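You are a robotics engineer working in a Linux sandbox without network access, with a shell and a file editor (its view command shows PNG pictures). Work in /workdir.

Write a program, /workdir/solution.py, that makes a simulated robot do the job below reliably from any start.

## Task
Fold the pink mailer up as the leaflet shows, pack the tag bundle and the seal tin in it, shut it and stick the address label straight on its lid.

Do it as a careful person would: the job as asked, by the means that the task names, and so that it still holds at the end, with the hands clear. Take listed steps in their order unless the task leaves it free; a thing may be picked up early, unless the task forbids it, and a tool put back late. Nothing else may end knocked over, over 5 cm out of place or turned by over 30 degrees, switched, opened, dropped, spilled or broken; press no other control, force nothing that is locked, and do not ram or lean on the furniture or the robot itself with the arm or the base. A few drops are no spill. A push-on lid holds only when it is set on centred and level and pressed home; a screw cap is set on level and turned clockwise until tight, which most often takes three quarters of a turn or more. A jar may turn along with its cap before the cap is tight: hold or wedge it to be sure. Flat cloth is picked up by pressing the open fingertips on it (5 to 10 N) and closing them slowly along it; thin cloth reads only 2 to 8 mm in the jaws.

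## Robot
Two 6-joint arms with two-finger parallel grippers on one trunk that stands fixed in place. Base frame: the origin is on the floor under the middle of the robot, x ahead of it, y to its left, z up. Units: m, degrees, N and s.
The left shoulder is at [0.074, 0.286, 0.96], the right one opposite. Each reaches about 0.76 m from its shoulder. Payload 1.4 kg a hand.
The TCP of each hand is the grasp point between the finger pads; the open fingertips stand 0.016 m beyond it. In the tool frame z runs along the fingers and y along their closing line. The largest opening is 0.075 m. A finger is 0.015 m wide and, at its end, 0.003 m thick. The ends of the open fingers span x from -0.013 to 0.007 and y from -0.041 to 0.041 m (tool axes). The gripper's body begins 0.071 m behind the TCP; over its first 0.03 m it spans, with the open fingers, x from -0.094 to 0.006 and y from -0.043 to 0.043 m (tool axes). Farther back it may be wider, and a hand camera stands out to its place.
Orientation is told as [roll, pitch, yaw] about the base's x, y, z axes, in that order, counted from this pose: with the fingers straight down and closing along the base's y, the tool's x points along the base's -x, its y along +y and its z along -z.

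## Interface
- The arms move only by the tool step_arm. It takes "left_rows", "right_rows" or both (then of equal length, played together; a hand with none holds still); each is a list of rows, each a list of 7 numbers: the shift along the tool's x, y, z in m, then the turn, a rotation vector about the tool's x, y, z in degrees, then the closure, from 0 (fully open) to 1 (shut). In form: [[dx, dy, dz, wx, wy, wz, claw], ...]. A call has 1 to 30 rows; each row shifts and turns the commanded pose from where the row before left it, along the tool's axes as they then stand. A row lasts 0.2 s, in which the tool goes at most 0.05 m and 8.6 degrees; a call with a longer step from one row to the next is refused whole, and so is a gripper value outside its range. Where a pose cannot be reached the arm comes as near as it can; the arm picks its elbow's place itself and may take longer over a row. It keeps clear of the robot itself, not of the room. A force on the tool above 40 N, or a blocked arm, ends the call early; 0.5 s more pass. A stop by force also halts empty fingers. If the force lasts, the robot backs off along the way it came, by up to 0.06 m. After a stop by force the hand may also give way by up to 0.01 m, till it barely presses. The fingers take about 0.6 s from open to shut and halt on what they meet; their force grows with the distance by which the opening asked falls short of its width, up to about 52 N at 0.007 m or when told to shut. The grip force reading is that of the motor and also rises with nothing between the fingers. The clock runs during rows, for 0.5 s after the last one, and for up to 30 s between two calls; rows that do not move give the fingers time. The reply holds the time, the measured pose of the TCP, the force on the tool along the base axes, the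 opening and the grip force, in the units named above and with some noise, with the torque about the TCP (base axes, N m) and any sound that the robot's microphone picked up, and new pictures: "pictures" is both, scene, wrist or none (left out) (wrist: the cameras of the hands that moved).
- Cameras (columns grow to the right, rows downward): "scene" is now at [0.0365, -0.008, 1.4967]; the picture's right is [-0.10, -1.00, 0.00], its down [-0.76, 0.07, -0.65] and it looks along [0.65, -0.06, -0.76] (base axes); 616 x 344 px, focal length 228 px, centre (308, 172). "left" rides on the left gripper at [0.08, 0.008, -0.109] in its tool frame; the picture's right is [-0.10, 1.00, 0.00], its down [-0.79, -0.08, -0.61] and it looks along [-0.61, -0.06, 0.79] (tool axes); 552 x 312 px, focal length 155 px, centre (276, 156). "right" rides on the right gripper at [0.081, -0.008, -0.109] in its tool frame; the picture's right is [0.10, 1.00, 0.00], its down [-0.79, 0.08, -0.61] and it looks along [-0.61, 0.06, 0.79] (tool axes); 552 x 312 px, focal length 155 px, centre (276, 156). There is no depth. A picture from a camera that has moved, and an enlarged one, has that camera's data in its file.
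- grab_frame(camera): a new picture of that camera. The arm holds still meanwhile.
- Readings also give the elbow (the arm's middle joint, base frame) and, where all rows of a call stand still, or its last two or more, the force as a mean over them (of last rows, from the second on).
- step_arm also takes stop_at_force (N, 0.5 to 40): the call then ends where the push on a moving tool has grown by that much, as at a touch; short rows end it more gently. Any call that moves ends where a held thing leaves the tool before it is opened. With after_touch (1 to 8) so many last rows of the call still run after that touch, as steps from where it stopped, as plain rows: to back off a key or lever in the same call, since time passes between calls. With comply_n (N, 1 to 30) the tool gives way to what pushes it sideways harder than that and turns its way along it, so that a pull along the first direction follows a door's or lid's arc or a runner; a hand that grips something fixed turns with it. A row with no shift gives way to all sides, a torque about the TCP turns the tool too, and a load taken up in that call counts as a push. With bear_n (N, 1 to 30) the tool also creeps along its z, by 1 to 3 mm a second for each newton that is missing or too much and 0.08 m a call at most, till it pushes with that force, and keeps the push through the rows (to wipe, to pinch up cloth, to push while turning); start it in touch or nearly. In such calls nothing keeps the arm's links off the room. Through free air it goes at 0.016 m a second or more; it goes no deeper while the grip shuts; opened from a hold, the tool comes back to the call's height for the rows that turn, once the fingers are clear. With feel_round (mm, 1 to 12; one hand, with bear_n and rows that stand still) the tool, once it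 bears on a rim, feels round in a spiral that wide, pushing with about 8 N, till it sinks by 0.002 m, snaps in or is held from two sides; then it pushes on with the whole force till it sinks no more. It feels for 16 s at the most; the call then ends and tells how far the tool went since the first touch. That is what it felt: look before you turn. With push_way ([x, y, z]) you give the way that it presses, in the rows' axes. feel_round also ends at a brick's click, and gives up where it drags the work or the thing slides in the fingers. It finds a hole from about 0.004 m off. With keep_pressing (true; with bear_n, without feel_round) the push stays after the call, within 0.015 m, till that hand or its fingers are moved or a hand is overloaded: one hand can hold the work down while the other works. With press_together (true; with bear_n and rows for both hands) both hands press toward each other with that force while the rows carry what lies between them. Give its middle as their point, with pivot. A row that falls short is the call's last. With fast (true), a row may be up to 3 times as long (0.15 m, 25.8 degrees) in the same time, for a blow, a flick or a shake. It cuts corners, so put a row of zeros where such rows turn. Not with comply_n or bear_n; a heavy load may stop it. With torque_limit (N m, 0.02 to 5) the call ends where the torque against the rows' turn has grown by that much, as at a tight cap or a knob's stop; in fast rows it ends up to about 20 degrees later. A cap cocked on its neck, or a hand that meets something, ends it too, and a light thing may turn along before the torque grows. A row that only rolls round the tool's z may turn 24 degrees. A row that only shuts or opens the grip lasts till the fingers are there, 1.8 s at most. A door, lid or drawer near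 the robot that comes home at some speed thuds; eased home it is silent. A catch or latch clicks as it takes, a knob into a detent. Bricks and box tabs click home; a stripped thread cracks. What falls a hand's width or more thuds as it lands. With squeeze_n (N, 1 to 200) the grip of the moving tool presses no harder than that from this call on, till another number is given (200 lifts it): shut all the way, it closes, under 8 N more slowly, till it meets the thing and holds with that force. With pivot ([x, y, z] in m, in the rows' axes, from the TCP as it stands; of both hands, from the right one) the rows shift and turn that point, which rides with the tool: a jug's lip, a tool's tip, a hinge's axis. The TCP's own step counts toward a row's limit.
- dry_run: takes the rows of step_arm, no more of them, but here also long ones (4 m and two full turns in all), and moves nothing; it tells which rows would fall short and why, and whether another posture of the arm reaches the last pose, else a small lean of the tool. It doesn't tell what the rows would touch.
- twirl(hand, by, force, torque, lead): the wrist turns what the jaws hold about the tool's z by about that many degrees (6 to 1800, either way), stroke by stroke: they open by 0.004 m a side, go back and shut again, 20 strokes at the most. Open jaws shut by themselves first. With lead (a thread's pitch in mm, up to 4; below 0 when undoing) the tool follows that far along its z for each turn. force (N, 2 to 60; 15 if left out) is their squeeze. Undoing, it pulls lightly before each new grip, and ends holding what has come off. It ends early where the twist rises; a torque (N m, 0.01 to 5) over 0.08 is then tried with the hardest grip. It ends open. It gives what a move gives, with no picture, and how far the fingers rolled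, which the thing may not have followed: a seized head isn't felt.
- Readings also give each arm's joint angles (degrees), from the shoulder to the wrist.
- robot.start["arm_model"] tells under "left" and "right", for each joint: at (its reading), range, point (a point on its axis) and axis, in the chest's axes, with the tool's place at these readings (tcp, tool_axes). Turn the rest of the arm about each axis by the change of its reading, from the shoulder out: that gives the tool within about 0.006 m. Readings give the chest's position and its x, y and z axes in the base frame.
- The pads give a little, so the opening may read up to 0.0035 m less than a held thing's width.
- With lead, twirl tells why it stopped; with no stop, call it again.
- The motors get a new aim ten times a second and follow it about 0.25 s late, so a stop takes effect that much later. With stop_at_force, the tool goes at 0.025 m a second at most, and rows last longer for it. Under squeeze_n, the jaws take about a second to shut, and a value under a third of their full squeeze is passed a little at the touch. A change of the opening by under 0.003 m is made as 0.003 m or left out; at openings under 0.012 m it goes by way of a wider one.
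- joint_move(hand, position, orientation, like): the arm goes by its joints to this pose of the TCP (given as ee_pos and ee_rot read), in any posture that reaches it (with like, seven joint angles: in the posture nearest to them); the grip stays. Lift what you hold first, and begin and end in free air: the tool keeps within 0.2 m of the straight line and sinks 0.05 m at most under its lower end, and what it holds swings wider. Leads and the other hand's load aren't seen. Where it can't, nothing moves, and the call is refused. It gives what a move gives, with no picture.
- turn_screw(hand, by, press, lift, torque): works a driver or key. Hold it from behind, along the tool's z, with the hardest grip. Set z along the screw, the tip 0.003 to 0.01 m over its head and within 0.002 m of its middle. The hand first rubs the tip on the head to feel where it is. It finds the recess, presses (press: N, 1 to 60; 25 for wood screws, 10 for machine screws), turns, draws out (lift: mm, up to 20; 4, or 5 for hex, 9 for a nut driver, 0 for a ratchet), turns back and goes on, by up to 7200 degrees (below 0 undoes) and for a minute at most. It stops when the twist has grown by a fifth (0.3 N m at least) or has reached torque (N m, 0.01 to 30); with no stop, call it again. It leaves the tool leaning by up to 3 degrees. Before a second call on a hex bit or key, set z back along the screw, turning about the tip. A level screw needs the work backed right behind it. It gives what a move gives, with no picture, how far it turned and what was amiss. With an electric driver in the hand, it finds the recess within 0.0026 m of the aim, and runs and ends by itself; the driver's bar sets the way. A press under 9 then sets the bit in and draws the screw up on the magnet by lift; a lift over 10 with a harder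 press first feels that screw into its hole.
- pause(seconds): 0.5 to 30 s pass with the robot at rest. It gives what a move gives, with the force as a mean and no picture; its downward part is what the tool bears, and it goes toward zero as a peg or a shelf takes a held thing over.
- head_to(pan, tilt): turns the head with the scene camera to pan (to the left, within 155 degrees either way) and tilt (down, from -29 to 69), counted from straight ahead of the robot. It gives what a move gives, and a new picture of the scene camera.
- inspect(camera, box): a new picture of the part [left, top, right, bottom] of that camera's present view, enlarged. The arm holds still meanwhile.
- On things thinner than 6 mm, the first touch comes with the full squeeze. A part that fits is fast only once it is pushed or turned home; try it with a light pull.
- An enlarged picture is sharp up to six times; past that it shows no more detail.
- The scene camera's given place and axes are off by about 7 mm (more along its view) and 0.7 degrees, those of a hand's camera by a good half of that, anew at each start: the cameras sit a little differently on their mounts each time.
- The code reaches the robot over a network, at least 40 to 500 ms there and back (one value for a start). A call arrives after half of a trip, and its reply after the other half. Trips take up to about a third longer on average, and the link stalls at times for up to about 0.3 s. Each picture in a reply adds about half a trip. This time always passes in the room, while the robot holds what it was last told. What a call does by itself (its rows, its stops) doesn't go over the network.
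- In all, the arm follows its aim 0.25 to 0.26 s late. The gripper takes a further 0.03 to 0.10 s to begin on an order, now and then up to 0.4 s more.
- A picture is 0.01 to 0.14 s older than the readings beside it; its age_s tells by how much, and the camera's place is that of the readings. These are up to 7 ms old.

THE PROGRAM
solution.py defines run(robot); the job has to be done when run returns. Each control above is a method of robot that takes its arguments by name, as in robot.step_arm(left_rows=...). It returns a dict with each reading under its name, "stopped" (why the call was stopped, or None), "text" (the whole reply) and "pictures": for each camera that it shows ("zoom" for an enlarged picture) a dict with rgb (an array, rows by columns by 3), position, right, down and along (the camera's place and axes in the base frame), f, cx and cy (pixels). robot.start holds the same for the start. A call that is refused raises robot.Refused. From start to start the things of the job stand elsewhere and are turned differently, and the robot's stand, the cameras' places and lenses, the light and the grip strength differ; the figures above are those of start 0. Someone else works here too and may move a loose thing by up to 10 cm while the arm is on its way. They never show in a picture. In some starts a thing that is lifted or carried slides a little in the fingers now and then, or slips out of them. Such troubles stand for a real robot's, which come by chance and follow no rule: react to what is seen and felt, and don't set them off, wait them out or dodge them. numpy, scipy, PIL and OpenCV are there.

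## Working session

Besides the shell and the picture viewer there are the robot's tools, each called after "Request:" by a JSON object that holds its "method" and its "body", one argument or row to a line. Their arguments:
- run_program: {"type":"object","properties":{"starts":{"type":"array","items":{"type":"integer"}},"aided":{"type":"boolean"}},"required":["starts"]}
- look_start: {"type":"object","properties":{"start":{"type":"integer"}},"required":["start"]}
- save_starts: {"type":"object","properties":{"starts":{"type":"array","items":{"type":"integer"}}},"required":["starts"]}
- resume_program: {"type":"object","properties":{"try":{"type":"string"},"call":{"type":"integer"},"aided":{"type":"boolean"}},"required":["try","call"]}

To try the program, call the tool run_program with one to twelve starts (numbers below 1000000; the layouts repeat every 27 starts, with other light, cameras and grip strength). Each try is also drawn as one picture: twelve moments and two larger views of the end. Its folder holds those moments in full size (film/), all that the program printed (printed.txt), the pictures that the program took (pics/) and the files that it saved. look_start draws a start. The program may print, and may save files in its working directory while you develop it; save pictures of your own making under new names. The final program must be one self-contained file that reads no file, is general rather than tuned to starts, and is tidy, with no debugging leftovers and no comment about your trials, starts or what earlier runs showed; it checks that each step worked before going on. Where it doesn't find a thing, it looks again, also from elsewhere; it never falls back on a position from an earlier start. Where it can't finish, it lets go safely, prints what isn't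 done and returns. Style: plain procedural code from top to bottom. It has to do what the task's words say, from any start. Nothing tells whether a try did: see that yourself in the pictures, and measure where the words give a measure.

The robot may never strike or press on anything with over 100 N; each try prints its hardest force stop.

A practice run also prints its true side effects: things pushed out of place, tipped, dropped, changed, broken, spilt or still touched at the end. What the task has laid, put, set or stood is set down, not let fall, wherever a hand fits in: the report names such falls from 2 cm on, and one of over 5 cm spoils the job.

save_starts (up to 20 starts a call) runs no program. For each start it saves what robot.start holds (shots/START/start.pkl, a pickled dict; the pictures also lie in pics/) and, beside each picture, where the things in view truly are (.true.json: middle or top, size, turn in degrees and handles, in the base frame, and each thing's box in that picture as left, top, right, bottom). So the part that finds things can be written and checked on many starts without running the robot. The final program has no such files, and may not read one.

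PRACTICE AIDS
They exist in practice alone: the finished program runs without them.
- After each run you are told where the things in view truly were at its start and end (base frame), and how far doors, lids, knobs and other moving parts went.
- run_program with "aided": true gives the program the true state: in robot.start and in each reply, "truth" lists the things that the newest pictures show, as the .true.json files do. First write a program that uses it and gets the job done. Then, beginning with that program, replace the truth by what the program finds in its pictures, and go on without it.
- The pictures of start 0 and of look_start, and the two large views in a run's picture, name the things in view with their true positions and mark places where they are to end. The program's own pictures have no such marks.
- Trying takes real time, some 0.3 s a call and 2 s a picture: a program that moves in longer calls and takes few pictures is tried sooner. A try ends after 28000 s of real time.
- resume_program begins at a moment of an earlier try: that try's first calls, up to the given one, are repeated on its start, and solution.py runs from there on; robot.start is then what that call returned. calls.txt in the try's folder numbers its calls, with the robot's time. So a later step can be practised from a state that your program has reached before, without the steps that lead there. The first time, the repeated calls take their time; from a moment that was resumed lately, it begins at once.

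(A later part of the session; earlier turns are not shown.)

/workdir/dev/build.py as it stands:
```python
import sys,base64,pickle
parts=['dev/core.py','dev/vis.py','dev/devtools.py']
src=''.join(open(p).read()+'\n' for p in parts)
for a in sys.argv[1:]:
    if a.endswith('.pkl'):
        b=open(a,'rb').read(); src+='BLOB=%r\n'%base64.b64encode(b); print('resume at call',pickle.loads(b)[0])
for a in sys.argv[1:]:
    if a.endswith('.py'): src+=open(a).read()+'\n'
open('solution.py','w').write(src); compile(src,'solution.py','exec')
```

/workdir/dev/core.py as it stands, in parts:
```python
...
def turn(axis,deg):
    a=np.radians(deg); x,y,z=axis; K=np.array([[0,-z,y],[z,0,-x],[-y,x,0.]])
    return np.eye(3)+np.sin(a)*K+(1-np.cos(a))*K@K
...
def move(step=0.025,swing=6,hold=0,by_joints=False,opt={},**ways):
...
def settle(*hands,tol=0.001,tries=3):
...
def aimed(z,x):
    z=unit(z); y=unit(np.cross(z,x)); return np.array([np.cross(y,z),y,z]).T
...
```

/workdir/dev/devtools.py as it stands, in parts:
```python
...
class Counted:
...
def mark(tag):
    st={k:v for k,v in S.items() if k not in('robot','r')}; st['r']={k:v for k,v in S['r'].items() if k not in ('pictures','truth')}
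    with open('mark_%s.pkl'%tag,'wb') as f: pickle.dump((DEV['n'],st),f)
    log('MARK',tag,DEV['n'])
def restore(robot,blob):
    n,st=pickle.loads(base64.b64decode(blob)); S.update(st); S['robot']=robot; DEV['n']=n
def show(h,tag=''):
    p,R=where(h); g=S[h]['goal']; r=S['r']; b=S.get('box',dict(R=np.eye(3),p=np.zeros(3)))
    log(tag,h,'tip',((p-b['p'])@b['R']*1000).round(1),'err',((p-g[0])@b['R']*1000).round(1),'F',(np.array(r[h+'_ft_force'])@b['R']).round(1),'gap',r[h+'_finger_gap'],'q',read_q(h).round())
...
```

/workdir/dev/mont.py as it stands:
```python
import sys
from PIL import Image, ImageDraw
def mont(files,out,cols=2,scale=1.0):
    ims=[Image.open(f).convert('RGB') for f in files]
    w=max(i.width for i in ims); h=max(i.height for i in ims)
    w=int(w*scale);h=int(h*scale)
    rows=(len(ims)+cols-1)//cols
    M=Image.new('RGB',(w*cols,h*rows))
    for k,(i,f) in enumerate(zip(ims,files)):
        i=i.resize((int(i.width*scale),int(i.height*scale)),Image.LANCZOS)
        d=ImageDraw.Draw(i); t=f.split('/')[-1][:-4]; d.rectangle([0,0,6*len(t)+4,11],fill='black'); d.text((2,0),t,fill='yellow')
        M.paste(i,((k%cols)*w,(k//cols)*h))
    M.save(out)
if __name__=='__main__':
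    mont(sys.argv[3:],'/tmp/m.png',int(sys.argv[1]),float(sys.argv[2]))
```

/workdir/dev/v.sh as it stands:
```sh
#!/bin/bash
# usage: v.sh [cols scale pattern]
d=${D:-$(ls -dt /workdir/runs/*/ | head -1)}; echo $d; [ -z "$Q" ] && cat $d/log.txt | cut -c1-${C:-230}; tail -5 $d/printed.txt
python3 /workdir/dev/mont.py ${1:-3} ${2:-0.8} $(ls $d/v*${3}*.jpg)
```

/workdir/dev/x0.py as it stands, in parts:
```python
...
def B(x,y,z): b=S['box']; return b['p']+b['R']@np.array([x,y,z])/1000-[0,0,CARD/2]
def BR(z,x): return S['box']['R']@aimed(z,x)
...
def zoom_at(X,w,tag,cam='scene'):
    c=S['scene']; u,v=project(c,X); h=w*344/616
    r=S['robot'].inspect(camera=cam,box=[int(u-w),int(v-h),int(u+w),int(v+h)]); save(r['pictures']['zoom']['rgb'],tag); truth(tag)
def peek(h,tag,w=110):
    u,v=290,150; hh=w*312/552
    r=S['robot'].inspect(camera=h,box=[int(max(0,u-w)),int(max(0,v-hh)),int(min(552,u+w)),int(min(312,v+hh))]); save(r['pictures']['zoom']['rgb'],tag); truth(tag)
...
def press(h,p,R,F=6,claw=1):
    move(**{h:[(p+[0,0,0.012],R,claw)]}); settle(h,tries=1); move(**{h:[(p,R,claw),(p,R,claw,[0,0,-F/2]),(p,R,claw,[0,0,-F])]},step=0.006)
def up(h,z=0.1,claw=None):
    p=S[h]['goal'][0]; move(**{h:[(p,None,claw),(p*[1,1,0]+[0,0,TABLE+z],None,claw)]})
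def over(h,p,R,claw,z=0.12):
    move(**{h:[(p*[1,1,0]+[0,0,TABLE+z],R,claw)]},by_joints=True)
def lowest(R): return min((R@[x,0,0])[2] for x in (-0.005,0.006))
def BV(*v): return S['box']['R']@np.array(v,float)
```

Request:
{"method": "resume_program", "body": {
  "try": "runs/013_start0",
  "call": 9,
  "aided": true
}}

```text
start 0: the program ran to its end; ended at 158 s after 118 calls; force stops 0; side effects: swap box is still touched; picture: runs/020_start0/film.png
truly, at the start (base frame, m): pink mailer middle [0.428, 0.124, 0.751], turned -103.0 degrees; tag bundle middle [0.436, -0.348, 0.768], turned -18.0 degrees; pink mailer inside top [0.432, 0.123, 0.752], turned -103.0 degrees; seal tin middle [0.412, -0.421, 0.767], turned -18.0 degrees; address label middle [0.464, -0.262, 0.834], turned -18.0 degrees; pink mailer right front ear middle [0.322, 0.038, 0.751], turned to -0.0 degrees (shut 90.0, open 0.0); pink mailer front wall middle [0.345, 0.143, 0.751], turned to 0.0 degrees (shut 90.0, open 0.0); pink mailer right outer wall middle [0.401, 0.012, 0.751], turned to -0.0 degrees (shut 90.0, open 0.0); pink mailer right wall top middle [0.394, -0.019, 0.751], turned to 0.0 degrees (shut 90.0, open 0.0); pink mailer right inner wall middle [0.387, -0.049, 0.751], turned to 0.0 degrees (shut 90.0, open 0.0); pink mailer right back ear middle [0.484, -0.001, 0.751], turned to 0.0 degrees (shut 90.0, open 0.0); pink mailer left front ear middle [0.371, 0.248, 0.751], turned to -0.0 degrees (shut 90.0, open 0.0); pink mailer back wall middle [0.511, 0.104, 0.751], turned to -0.0 degrees (shut 90.0, open 0.0); pink mailer left outer wall middle [0.454, 0.236, 0.751], turned to -0.0 degrees (shut 90.0, open 0.0); pink mailer left wall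 top middle [0.461, 0.266, 0.751], turned to 0.0 degrees (shut 90.0, open 0.0); label feeder middle [0.476, -0.223, 0.796], turned -18.0 degrees
truly, at the end (base frame, m): pink mailer middle [0.45, 0.117, 0.751], turned -116.0 degrees; pink mailer inside top [0.453, 0.116, 0.752], turned -116.0 degrees; seal tin middle [0.412, -0.421, 0.767], turned -18.0 degrees; pink mailer right outer wall middle [0.4, 0.014, 0.751], turned to 0.0 degrees (shut 90.0, open 0.0); pink mailer front wall middle [0.373, 0.154, 0.751], turned to 1.0 degrees (shut 90.0, open 0.0); pink mailer left front ear middle [0.421, 0.251, 0.751], turned to 0.0 degrees (shut 90.0, open 0.0); pink mailer right back ear middle [0.478, -0.016, 0.751], turned to 0.0 degrees (shut 90.0, open 0.0); pink mailer right wall top middle [0.387, -0.015, 0.751], turned to -0.0 degrees (shut 90.0, open 0.0); pink mailer back wall middle [0.527, 0.081, 0.751], turned to 0.0 degrees (shut 90.0, open 0.0); pink mailer left outer wall middle [0.499, 0.221, 0.751], turned to 0.0 degrees (shut 90.0, open 0.0); pink mailer right front ear middle [0.328, 0.056, 0.751], turned to 0.0 degrees (shut 90.0, open 0.0); pink mailer right inner wall middle [0.373, -0.042, 0.751], turned to -0.0 degrees (shut 90.0, open 0.0); pink mailer left wall top middle [0.513, 0.249, 0.751], turned to 0.0 degrees (shut 90.0, open 0.0); pink mailer left inner wall middle [0.526, 0.277, 0.751], turned to 0.0 degrees (shut 90.0, open 0.0); pink mailer right lid wing middle [0.561, -0.046, 0.751], turned to 0.0 degrees (shut 90.0, open 0.0); pink mailer lid middle [0.602, 0.045, 0.751], turned to -0.0 degrees (shut 90.0, open 0.0)
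truly, parts that move: pink mailer right front ear turns from 90 (shut) to 0 (open) degrees: -0 at the start, -0 to -0 on the way, 0 at the end; pink mailer front wall turns from 90 (shut) to 0 (open) degrees: 0 at the start, 0 to 6 on the way, 1 at the end; pink mailer right outer wall turns from 90 (shut) to 0 (open) degrees: -0 at the start, -0 to -0 on the way, 0 at the end; pink mailer right wall top turns from 90 (shut) to 0 (open) degrees: 0 at the start, 0 to 0 on the way, -0 at the end; pink mailer right inner wall turns from 90 (shut) to 0 (open) degrees: 0 at the start, 0 to 0 on the way, -0 at the end; pink mailer right back ear turns from 90 (shut) to 0 (open) degrees: 0 at the start, 0 to 0 on the way, 0 at the end; pink mailer left front ear turns from 90 (shut) to 0 (open) degrees: -0 at the start, -0 to -0 on the way, 0 at the end; pink mailer back wall turns from 90 (shut) to 0 (open) degrees: -0 at the start, -0 to -0 on the way, 0 at the end
```

```bash
cd /workdir; cat $(ls -dt runs/*/ | head -1)/log.txt | cut -c1-150
```

```text
[27] t 3 F 3.5  | 3: 1 (5 -1) | 6: 2 (5 -3) | 9: 5 (4 -3) | 15: 0 (25 3) | 24: 0 (28 4) rest 0.2
[29] flat 0.2
[46] t 3 F 5  | 3: 2 (8 1) | 6: 3 (8 -1) | 9: 6 (8 -1) | 15: 0 (38 12) | 24: 0 (37 8) rest 0.3
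[48] flat 0.3
[65] t 3 F 7  | 3: -0 (61 19) | 6: 0 (62 18) | 9: 0 (63 17) | 15: 0 (60 15) | 24: 0 (53 11) rest 0.0
[67] flat 0.0
[78] t 3 F 4  | 9: 5 (5 -2) | 15: 0 (23 5) rest 0.0
[91] t 12 F 4  | 9: 0 (32 12) | 15: 0 (31 9) | 24: 0 (25 6) rest 0.0
[102] t 25 F 3  | 15: 0 (17 11) | 30: 0 (12 6) rest 0.0
[104] flat 0.0
[112] t 3 F 4  | 15: 1 (28 6) rest 1.3
[125] t 20 F 3  | 9: 1 (17 8) | 15: 1 (20 8) | 30: 1 (16 4) rest 1.0
[127] flat 1.0
```

```bash
cd /workdir; cat > dev/e15.py <<'E'
def run(robot):
    robot=Counted(robot); restore(robot,BLOB); up('left',0.13); up('right',0.13)
    RL=BR(-Z,-X); over('left',B(-10,92,0),RL,0); press('left',B(-10,92,1.5),RL,14,0); show('left','hold')
    h='right'; out=BV(0,-1,0); along=np.cross(Z,out); x=BV(1,0,0); x0=35
    def Q(p,t,F=np.zeros(3),side=0):
        s=np.radians(side); R=turn(along,t)@aimed(-Z*np.cos(s)-x*np.sin(s),x); c=R[:,1]*0.0375*np.sign(R[:,1]@out)+Z*lowest(R)
        return (p-c,R,0,F)
    def P(a,r,t,F=0,N=0,dz=0):
        e=out*np.cos(np.radians(a))+Z*np.sin(np.radians(a)); return Q(B(x0,56,dz)+e*r/1000,t,-e*F-Z*N)
    over(h,*P(0,174,3)[:2],0); move(right=P(0,174,3,dz=8)); settle(h,tries=2)
    move(right=[P(0,174,3),P(0,174,3,0,2),P(0,174,3,0,4)],step=0.004,hold=1)
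    move(right=[P(0,172,3,1.5,4),P(0,169,3,3,4),P(0,169,3,3,3),P(0,169,3,3,2)],step=0.004,hold=1); show(h,'in'); peek(h,'in',100)
    for a0,a1 in ((0,8),(8,16),(16,24),(24,32),(32,40),(40,48)):
        move(right=[P(a,np.interp(a,[0,20,48],[169,168,150]),np.interp(a,[6,30],[3,30]),np.interp(a,[16,36],[3,0])) for a in range(a0,a1+1,2)],step=0.008,hold=1); show(h,a1); peek(h,'a%d'%a1,120)
    zoom_at(B(0,0,50),110,'top'); mark('b')
    move(right=[P(a,np.interp(a,[10,48],[152,150]),35) for a in range(48,9,-4)],step=0.012,hold=1); peek(h,'low',120)
    up('left',0.08); zoom_at(B(0,0,50),110,'let'); mark('c')
E
python3 dev/build.py dev/x0.py dev/e15.py runs/013_start0/mark_a.pkl
```

```text
resume at call 9
```

Request:
{"method": "resume_program", "body": {
  "try": "runs/013_start0",
  "call": 9,
  "aided": true
}}

```text
start 0: the program ran to its end; ended at 57 s after 30 calls; force stops 0; side effects: none; picture: runs/021_start0/film.png
truly, at the start (base frame, m): pink mailer middle [0.428, 0.124, 0.751], turned -103.0 degrees; tag bundle middle [0.436, -0.348, 0.768], turned -18.0 degrees; pink mailer inside top [0.432, 0.123, 0.752], turned -103.0 degrees; seal tin middle [0.412, -0.421, 0.767], turned -18.0 degrees; address label middle [0.464, -0.262, 0.834], turned -18.0 degrees; pink mailer right front ear middle [0.322, 0.038, 0.751], turned to -0.0 degrees (shut 90.0, open 0.0); pink mailer front wall middle [0.345, 0.143, 0.751], turned to 0.0 degrees (shut 90.0, open 0.0); pink mailer right outer wall middle [0.401, 0.012, 0.751], turned to -0.0 degrees (shut 90.0, open 0.0); pink mailer right wall top middle [0.394, -0.019, 0.751], turned to 0.0 degrees (shut 90.0, open 0.0); pink mailer right inner wall middle [0.387, -0.049, 0.751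], turned to 0.0 degrees (shut 90.0, open 0.0); pink mailer right back ear middle [0.484, -0.001, 0.751], turned to 0.0 degrees (shut 90.0, open 0.0); pink mailer left front ear middle [0.371, 0.248, 0.751], turned to -0.0 degrees (shut 90.0, open 0.0); pink mailer back wall middle [0.511, 0.104, 0.751], turned to -0.0 degrees (shut 90.0, open 0.0); pink mailer left outer wall middle [0.454, 0.236, 0.751], turned to -0.0 degrees (shut 90.0, open 0.0); pink mailer left wall top middle [0.461, 0.266, 0.751], turned to 0.0 degrees (shut 90.0, open 0.0); label feeder middle [0.476, -0.223, 0.796], turned -18.0 degrees
truly, at the end (base frame, m): pink mailer middle [0.428, 0.124, 0.751], turned -103.0 degrees; pink mailer inside top [0.432, 0.123, 0.752], turned -103.0 degrees; address label middle [0.464, -0.262, 0.834], turned -18.0 degrees; pink mailer right outer wall middle [0.402, 0.012, 0.751], turned to 0.0 degrees (shut 90.0, open 0.0); pink mailer right wall top middle [0.395, -0.018, 0.751], turned to -0.0 degrees (shut 90.0, open 0.0); pink mailer right back ear middle [0.485, 0.0, 0.751], turned to 0.0 degrees (shut 90.0, open 0.0); pink mailer right inner wall middle [0.388, -0.048, 0.751], turned to -0.0 degrees (shut 90.0, open 0.0); pink mailer back wall middle [0.511, 0.105, 0.751], turned to -0.0 degrees (shut 90.0, open 0.0); pink mailer left back ear middle [0.534, 0.21, 0.751], turned to 0.0 degrees (shut 90.0, open 0.0); pink mailer right front ear middle [0.322, 0.038, 0.751], turned to 0.0 degrees (shut 90.0, open 0.0); pink mailer lid middle [0.593, 0.085, 0.751], turned to 0.0 degrees (shut 90.0, open 0.0); pink mailer left lid wing middle [0.617, 0.182, 0.751], turned to 0.0 degrees (shut 90.0, open 0.0); pink mailer left outer wall middle [0.455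, 0.236, 0.751], turned to 0.0 degrees (shut 90.0, open 0.0); pink mailer right lid wing middle [0.572, -0.012, 0.751], turned to 0.0 degrees (shut 90.0, open 0.0); pink mailer front wall middle [0.346, 0.143, 0.751], turned to 0.0 degrees (shut 90.0, open 0.0); pink mailer left wall top middle [0.462, 0.266, 0.751], turned to -0.0 degrees (shut 90.0, open 0.0)
truly, parts that move: pink mailer right front ear turns from 90 (shut) to 0 (open) degrees: -0 at the start, -0 to -0 on the way, 0 at the end; pink mailer front wall turns from 90 (shut) to 0 (open) degrees: 0 at the start, 0 to 0 on the way, 0 at the end; pink mailer right outer wall turns from 90 (shut) to 0 (open) degrees: -0 at the start, -0 to -0 on the way, 0 at the end; pink mailer right wall top turns from 90 (shut) to 0 (open) degrees: 0 at the start, 0 to 0 on the way, -0 at the end; pink mailer right inner wall turns from 90 (shut) to 0 (open) degrees: 0 at the start, 0 to 0 on the way, -0 at the end; pink mailer right back ear turns from 90 (shut) to 0 (open) degrees: 0 at the start, 0 to 0 on the way, 0 at the end; pink mailer left front ear turns from 90 (shut) to 0 (open) degrees: -0 at the start, -0 to -0 on the way, 0 at the end; pink mailer back wall turns from 90 (shut) to 0 (open) degrees: -0 at the start, -0 to -0 on the way, -0 at the end
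```

```bash
cd /workdir; C=150 dev/v.sh 4 0.62
```

```text
/workdir/runs/021_start0/
[11]   !! unreachable left [0.5199 0.113  0.87  ] (array([-27.0656,  64.8194, -63.4145,  88.5951,   0.    ,  75.9344]), np.float64(0.9750537739013857)
[12]   !! stop None ['left hand out of reach, approached as far as the arm can: row 27 (row 27: the arm would meet the other arm; short by 0.007 m and
[13]   !! stop None ['left hand out of reach, approached as far as the arm can: row 1 (row 1: the arm would meet the other arm; short by 0.016 m and 1
[14]   !! stop None ['left hand out of reach, approached as far as the arm can: row 1 (row 1: the arm would meet the other arm; short by 0.029 m and 7
[15]   !! stop None ['left hand out of reach, approached as far as the arm can: row 2 (row 2: the arm would meet the other arm; short by 0.004 m and 0
[15] hold left tip [-40.4  82.5 127.4] err [-30.4  -9.5 126.6] F [-1.4 -2.5 -1.1] gap 0.0747 q [-22.  56. -49.  78.  -2.  52.]
[15]   !! unreachable right [0.3416 0.108  0.87  ] (array([ 58.0806,  72.052 , -76.2392,  93.2137,  -2.8378, -18.9436]), np.float64(1.1788756046474065
[16]   !! stop None ['right hand out of reach, approached as far as the arm can: row 1 (row 1: the arm would meet the other arm; short by 0.017 m and 
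[16]   !! unreachable right [0.3416 0.108  0.76  ] (array([ 58.0806,  81.0853, -70.7545,  78.6957,  -2.8378, -18.9436]), np.float64(0.9954217742178342
[17]   !! stop None ['right hand out of reach, approached as far as the arm can: row 1 (row 1: the arm would meet the other arm; short by 0.02 m and 2
[18]   !! stop None ['right hand out of reach, approached as far as the arm can: row 1 (row 1: the arm would meet the other arm; short by 0.036 m and 
[19]   !! stop None ['right hand out of reach, approached as far as the arm can: row 1 (row 1: the arm would meet the other arm; short by 0.02 m and 8
[19]   !! unreachable right [0.3416 0.108  0.752 ] (array([ 58.0806,  80.5273, -67.8009,  76.3001,  -2.8378, -18.9436]), np.float64(0.9891744666584656
[19]   !! unreachable right [0.3416 0.108  0.752 ] (array([ 58.0806,  80.5273, -67.8009,  76.3001,  -2.8378, -18.9436]), np.float64(0.9891744666584656
[19]   !! unreachable right [0.3416 0.108  0.752 ] (array([ 58.0806,  80.5273, -67.8009,  76.3001,  -2.8378, -18.9436]), np.float64(0.9891744666584656
[20]   !! unreachable right [0.3436 0.1076 0.752 ] (array([ 57.8778,  81.613 , -70.0096,  77.413 ,  -2.8343, -19.1466]), np.float64(0.9940950590802411
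[20]   !! unreachable right [0.3465 0.1069 0.752 ] (array([ 57.5745,  84.6669, -76.2392,  80.5738,  -2.8291, -19.4502]), np.float64(1.0015847911074691
[20]   !! unreachable right [0.3465 0.1069 0.752 ] (array([ 57.5745,  84.6669, -76.2392,  80.5738,  -2.8291, -19.4502]), np.float64(1.0015847911074691
[20]   !! unreachable right [0.3465 0.1069 0.752 ] (array([ 57.5745,  84.6669, -76.2392,  80.5738,  -2.8291, -19.4502]), np.float64(1.0015847911074691
[21] in right tip [ 56.2   8.7 128.6] err [ 21.2  84.3 127.4] F [-6.  -1.3  3.3] gap 0.0744 q [ 43.  36. -12.  35.   6.  -6.]
[22]    T in 428 124 751 -103 t0 | 
[22]   !! unreachable right [0.3465 0.1069 0.752 ] (array([ 57.5745,  84.6669, -76.2392,  80.5738,  -2.8291, -19.4502]), np.float64(1.0015847911074691
[22]   !! unreachable right [0.3467 0.1068 0.7579] (array([ 57.554 ,  84.0172, -76.2392,  81.2224,  -2.8287, -19.4707]), np.float64(1.0066059122642768
[22]   !! unreachable right [0.3471 0.1068 0.7637] (array([ 57.5128,  83.3717, -76.2392,  81.8659,  -2.828 , -19.5119]), np.float64(1.0126554929689542
[22]   !! unreachable right [0.3477 0.1066 0.7696] (array([ 57.4511,  82.7315, -76.2392,  82.5031,  -2.8269, -19.5737]), np.float64(1.019724500957425)
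[22]   !! unreachable right [0.3484 0.1065 0.7769] (array([ 58.1014,  81.9452, -76.2392,  82.5893,  -4.9663, -18.9726]), np.float64(1.0034580118519805
[23] 8 right tip [ 73.6  23.7 130.3] err [ 38.6  97.3 104.1] F [ 1.6 -1.7  0. ] gap 0.0747 q [ 42.  37. -14.  40.   2.  -5.]
[24]    T a8 428 124 751 -103 t0 | 
[24]   !! unreachable right [0.3484 0.1065 0.7769] (array([ 58.1014,  81.9452, -76.2392,  82.5893,  -4.9663, -18.9726]), np.float64(1.0034580118519805
[24]   !! unreachable right [0.3492 0.1063 0.7842] (array([ 58.7393,  77.0328, -67.7269,  78.3318,  -7.1203, -18.4076]), np.float64(0.9889840891201207
[24]   !! unreachable right [0.3502 0.106  0.7914] (array([ 59.3634,  74.3454, -63.6965,  76.3708,  -9.2876, -17.8787]), np.float64(0.9761341987938922
[24]   !! unreachable right [0.3513 0.1058 0.7985] (array([ 59.9722,  72.3361, -60.979 ,  75.0812, -11.4666, -17.3855]), np.float64(0.9647404306935017
[25]   !! stop None ['right hand out of reach, approached as far as the arm can: row 4 (row 4: the arm would meet the other arm; short by 0.004 m and 
[25] 16 right tip [ 81.4  29.1 134.4] err [46.4 98.4 79.6] F [ 7.4 -5.5 -1.7] gap 0.0747 q [ 43.  40. -20.  46.  -2.  -5.]
[26]    T a16 428 124 751 -103 t0 | 
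[27]   !! stop None ['right hand out of reach, approached as far as the arm can: row 2 (row 2: the arm would meet the other arm; short by 0.004 m and 
[27] 24 right tip [ 81.3  29.1 134.5] err [46.3 89.7 53.2] F [ 5.9 -2.9 -1.6] gap 0.0747 q [ 43.  40. -20.  46.  -2.  -5.]
[28]    T a24 428 124 751 -103 t0 | 
[29]   !! stop None ['right hand out of reach, approached as far as the arm can: row 2 (row 2: the arm would meet the other arm; short by 0.004 m and 
[29] 32 right tip [ 80.2  27.7 134.6] err [45.2 75.2 31.7] F [ 6.5 -4.1 -1. ] gap 0.0747 q [ 43.  40. -20.  46.  -2.  -4.]
[30]    T a32 428 124 751 -103 t0 | 
[30]   !! unreachable right [0.3905 0.0967 0.8685] (array([ 61.3299,  67.4185, -62.3434,  76.0615, -28.778 , -17.9482]), np.float64(0.9707338940461818
[31] 40 right tip [ 82.9  26.  118.4] err [47.9 56.3  0.7] F [-3.6  1.5  0.8] gap 0.0747 q [ 42.  40. -17.  43.  -1.  -5.]
[32]    T a40 428 124 751 -103 t0 | 
[32]   !! unreachable right [0.3905 0.0967 0.8685] (array([ 61.3299,  67.4185, -62.3434,  76.0615, -28.778 , -17.9482]), np.float64(0.9707338940461818
[32]   !! unreachable right [0.3949 0.0957 0.8717] (array([ 60.8569,  68.9108, -66.0387,  78.0083, -28.704 , -18.4811]), np.float64(0.9841939942658655
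[32]   !! unreachable right [0.3994 0.0947 0.8747] (array([ 60.3778,  71.7519, -72.4441,  81.3141, -28.627 , -19.02  ]), np.float64(0.9978071653929286
[32]   !! unreachable right [0.4039 0.0936 0.8776] (array([ 59.8938,  73.3424, -76.2392,  83.2586, -28.5471, -19.5637]), np.float64(1.0115471324638168
[32]   !! unreachable right [0.4085 0.0926 0.8802] (array([ 59.4057,  73.1029, -76.2392,  83.2369, -28.4642, -20.1111]), np.float64(1.0253878835679193
[33] 48 right tip [ 89.5  27.4 105. ] err [ 54.5  39.3 -24.5] F [-2.3  1.2  0.5] gap 0.0747 q [ 41.  39. -13.  39.   1.  -7.]
[34]    T a48 428 124 751 -103 t0 | 
[35]    T top 428 124 751 -103 t0 | 
[35] MARK b 35
[35]   !! unreachable right [0.4068 0.093  0.883 ] (array([ 60.9828,  66.6511, -62.0924,  74.5062, -33.4569, -19.3129]), np.float64(0.9696726530907518
[36]   !! stop None ['right hand out of reach, approached as far as the arm can: row 4 (row 4: the arm would meet the other arm; short by 0.004 m and 
[37]    T low 428 124 751 -103 t0 | 
[38]   !! stop None ['left hand out of reach, approached as far as the arm can: row 2 (row 2: joint 4 at its end (1 is at the shoulder); short by 0.04
[39]    T let 428 124 751 -103 t0 | 
[39] MARK c 39
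```

View /tmp/m.png

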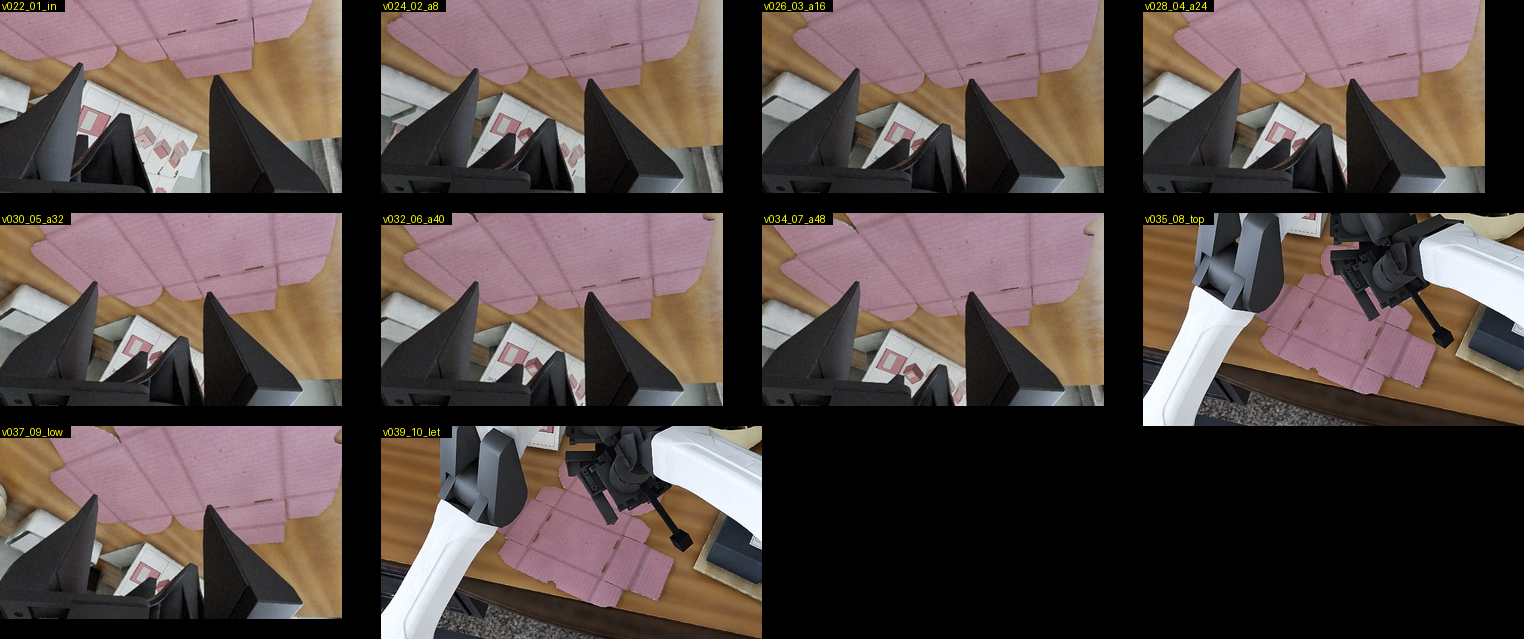

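```bash
cd /workdir; ls; ls dev runs; wc -l dev/*.py; cat dev/core.py
```

```text
dev
pics
runs
shots
solution.py
start0
dev:
build.py
cal1.py
cal2.py
cal3.py
core.py
devtools.py
e1.py
e10.py
e11.py
e12.py
e13.py
e14.py
e15.py
e2.py
e3.py
e4.py
e5.py
e6.py
e7.py
e8.py
e9.py
lib0.py
mont.py
topdown.py
v.sh
vis.py
vis0.py
x0.py

runs:
002_start1
004_start0
005_start0
006_start0
007_start0
007_start11
007_start25
008_start0
009_start0
010_start0
011_start0
012_start0
013_start0
014_start0
015_start0
016_start0
017_start0
018_start0
019_start0
020_start0
021_start0
    9 dev/build.py
   14 dev/cal1.py
   27 dev/cal2.py
   18 dev/cal3.py
  117 dev/core.py
   34 dev/devtools.py
   21 dev/e1.py
   11 dev/e10.py
   27 dev/e11.py
   25 dev/e12.py
   20 dev/e13.py
   22 dev/e14.py
   17 dev/e15.py
   27 dev/e2.py
   15 dev/e3.py
   17 dev/e4.py
   22 dev/e5.py
   18 dev/e6.py
   17 dev/e7.py
   19 dev/e8.py
   26 dev/e9.py
   88 dev/lib0.py
   15 dev/mont.py
   14 dev/topdown.py
  108 dev/vis.py
  112 dev/vis0.py
   32 dev/x0.py
  892 total
import numpy as np, cv2
from scipy.ndimage import map_coordinates
from scipy.spatial.transform import Rotation as Rot
HANDS=('left','right')
SIDE={'left':1,'right':-1}
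DOWN=np.diag([-1.,1,-1])
AHEAD=np.array([[0.,0,1],[0,1,0],[-1,0,0]])
TIP=np.array([0,0,0.016])
LOW=np.array([-140,-85,-86,-87,-87,-117.]); HIGH=np.array([140,115,83,87,87,117.])
BAND=np.array([0.22,0.6,0.42,0.28,0.42,0.42])
STIFF=np.radians([80,80,80,10,10,10.])
X,Y,Z=np.eye(3)
S={}
def turn(axis,deg):
    a=np.radians(deg); x,y,z=axis; K=np.array([[0,-z,y],[z,0,-x],[-y,x,0.]])
    return np.eye(3)+np.sin(a)*K+(1-np.cos(a))*K@K
def rv(v): return Rot.from_rotvec(np.radians(v)).as_matrix()
def rvec(R): return Rot.from_matrix(R).as_rotvec(degrees=True)
def unit(v): return np.asarray(v,float)/np.linalg.norm(v)
def chain(hand,q):
    a,f,ph=np.radians(np.cumsum(q[1:4])); H=turn(Z,q[0]); o=np.array([0.06,0.3*SIDE[hand],0.96])
    elbow=np.array([0.02+0.264*np.sin(a),0,0.264*np.cos(a)])
    wrist=elbow+[0.245*np.cos(f)+0.06*np.sin(f),0,0.06*np.cos(f)-0.245*np.sin(f)]
    centre=wrist+[0.074*np.cos(ph),0,-0.074*np.sin(ph)]
    R=H@turn(Y,np.degrees(ph))@turn(Z,q[4])@turn(X,q[5])@AHEAD
    return o+H@elbow,o+H@wrist,o+H@centre,R
def tool(hand,q):
    *_,centre,R=chain(hand,q)
    return centre+R@[0.0441,0,0.1663],R
def joints(hand,p,R):
    d=p-R@[0.0441,0,0.1663]-[0.06,0.3*SIDE[hand],0.96]
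    head=np.degrees(np.arctan2(d[1],d[0])); M=turn(Z,-head)@R@AHEAD.T
    ph=np.arctan2(-M[2,0],M[0,0]); yaw=np.degrees(np.arcsin(np.clip(M[1,0],-1,1))); roll=np.degrees(np.arctan2(-M[1,2],M[1,1]))
    if ph<-1.6: ph+=2*np.pi
    r=np.hypot(d[0],d[1])-0.02-0.074*np.cos(ph); z=d[2]+0.074*np.sin(ph); L=np.hypot(r,z); fore=np.hypot(0.245,0.06)
    c=(L*L-0.264**2-fore**2)/(2*0.264*fore); bend=np.arccos(np.clip(c,-1,1))
    a=np.arctan2(r,z)-np.arctan2(fore*np.sin(bend),0.264+fore*np.cos(bend)); b=bend-np.arctan2(0.245,0.06)
    return np.array([head,np.degrees(a),np.degrees(b),np.degrees(ph-a-b),yaw,roll]),c
def reachable(hand,p,R):
    q,c=joints(hand,p-R@TIP,R)
    return min((q-LOW).min(),(HIGH-q).min(),(0.96-c)*100)
def reading(r,hand):
    return np.array(r[hand+'_ee_pos']),Rot.from_euler('xyz',r[hand+'_ee_rot'],degrees=True).as_matrix()@DOWN
def sag(hand,q):
    elbow,wrist,centre,R=chain(hand,q); out=turn(Z,q[0])[:,0]; body=centre+0.065*R[:,2]
    def load(at,*masses): return 9.81*sum(m*(c-at)@out for m,c in masses)
    return load(elbow,(1.0,(elbow+wrist)/2),(0.8,centre),(0.7,body)),load(wrist,(0.8,centre),(0.7,body)),-6.9*(body-centre)@np.cross(Z,R[:,2]*0+turn(Z,q[0])@turn(Y,q[1:4].sum())@Z)
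CAL0=np.r_[np.zeros(12),0.15,0.4,0.,-0.2]
CAL_SD=np.r_[0.8,1.5,1.5,2,2,2.5,[0.003]*3,[0.35]*3,0.15,0.3,0.4,0.06]
def bent(hand,q,cal,way):
    t=sag(hand,q)
    return q+cal[:6]+[cal[15]*way[0],0,cal[12]*t[0],cal[13]*t[1],cal[14]*t[2],0]
def begin(robot):
    S.update(robot=robot,r=robot.start)
    for h in HANDS:
        p,R=reading(robot.start,h); q=joints(h,p,R)[0]
        S[h]=dict(cmd=(p,R),claw=0.,q=q,way=np.zeros(6),bias=np.zeros(6),cal=CAL0.copy(),fix=np.zeros(3),load=np.zeros(3),goal=(p+R@TIP,R))
def read_q(hand): return joints(hand,*reading(S['r'],hand))[0]
def where(hand):
    A=S[hand]; p,R=tool(hand,bent(hand,read_q(hand),A['cal'],A['way']))
    return p+R@TIP+A['fix'],R
def wanted(hand,p,R):
    A=S[hand]; qt,c=joints(hand,p-R@TIP-A['fix'],R); q=qt
    for _ in range(2): q=q+qt-bent(hand,q,A['cal'],A['way'])
    return q
def rows_to(hand,q,claw):
    A=S[hand]
    if A['load'].any(): q=q+A['load']@jacobian(hand,q)[:3]/STIFF
    A['way']=np.clip(A['way']+(q-A['q'])/0.25,-1,1); A['q']=q; A['claw']=claw
    p,R=tool(hand,np.clip(q+A['bias']+BAND*A['way'],LOW-0.8,HIGH+0.8)); p0,R0=A['cmd']; A['cmd']=(p,R)
    w=rvec(R0.T@R); n=int(max(1,np.ceil(np.linalg.norm(p-p0)/0.049),np.ceil(np.linalg.norm(w)/8.5)))
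    return [[*map(float,(R0@rv(w*k/n)).T@(p-p0)/n),*map(float,w/n),float(claw)] for k in range(n)]
def play(rows,hold=0,**options):
    n=max(len(x) for x in rows.values())+hold
    for h in rows: rows[h]=rows[h]+[[0.]*6+[float(S[h]['claw'])]]*(n-len(rows[h]))
    for k in range(0,n,30):
        r=S['r']=S['robot'].step_arm(**{h+'_rows':rows[h][k:k+30] for h in rows},**options)
        if r['stopped'] or 'out of reach' in r['text']: log('  !! stop',r['stopped'],[l for l in r['text'].split('\n') if 'reach' in l])
        if r['stopped']: break
    return r
def move(step=0.025,swing=6,hold=0,by_joints=False,opt={},**ways):
    ways={h:w if isinstance(w,list) else [w] for h,w in ways.items()}; rows={h:[] for h in ways}
    for k in range(max(len(w) for w in ways.values())):
        legs={}; loads={}
        for h,w in ways.items():
            if k<len(w):
                p0,R0=S[h]['goal']; p,R,claw,*load=w[k]; loads[h]=(S[h]['load'],np.array(load[0] if load else np.zeros(3),float))
                legs[h]=(p0,R0,p0 if p is None else np.array(p,float),R0 if R is None else R,S[h]['claw'] if claw is None else claw)
        n=int(np.ceil(max(max(np.linalg.norm(p-p0)/step,np.linalg.norm(rvec(R0.T@R))/swing,1) for p0,R0,p,R,_ in legs.values())))
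        for h,(p0,R0,p,R,claw) in legs.items():
            if reachable(h,p,R)<0: log('  !! unreachable',h,p,joints(h,p-R@TIP,R))
            w=rvec(R0.T@R); q0=S[h]['q']; q1=wanted(h,p,R)
            m=max(n,int(np.abs(q1-q0).max()/swing)) if by_joints else n
            for a in np.arange(1,m+1)/m:
                S[h]['load']=(1-a)*loads[h][0]+a*loads[h][1]
                rows[h]+=rows_to(h,q0+a*(q1-q0) if by_joints else wanted(h,p0+a*(p-p0),R0@rv(a*w)),claw)
            S[h]['goal']=(p,R)
    return play(rows,hold,**opt)
def settle(*hands,tol=0.001,tries=3):
    for _ in range(tries):
        rows={}
        for h in hands:
            A=S[h]
            if np.linalg.norm(where(h)[0]-A['goal'][0])>tol:
                q=wanted(h,*A['goal']); e=q-read_q(h); old=A['way'].copy()
                A['q']=q-np.where(abs(e)>0.12,e,0)*2
                A['bias']=A['bias']+np.where((abs(e)>0.12)&(e*old<0),0.6*e,e)
                rows[h]=rows_to(h,q,A['claw'])
        if not rows: break
        play(rows)
def aimed(z,x):
    z=unit(z); y=unit(np.cross(z,x)); return np.array([np.cross(y,z),y,z]).T
def jacobian(hand,q):
    p,R=tool(hand,q); J=[]
    for k in range(6):
        p1,R1=tool(hand,q+0.01*np.eye(6)[k]); J.append(np.r_[p1+R1@TIP-p-R@TIP,np.radians(rvec(R1@R.T))]/np.radians(0.01))
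    return np.array(J).T
```

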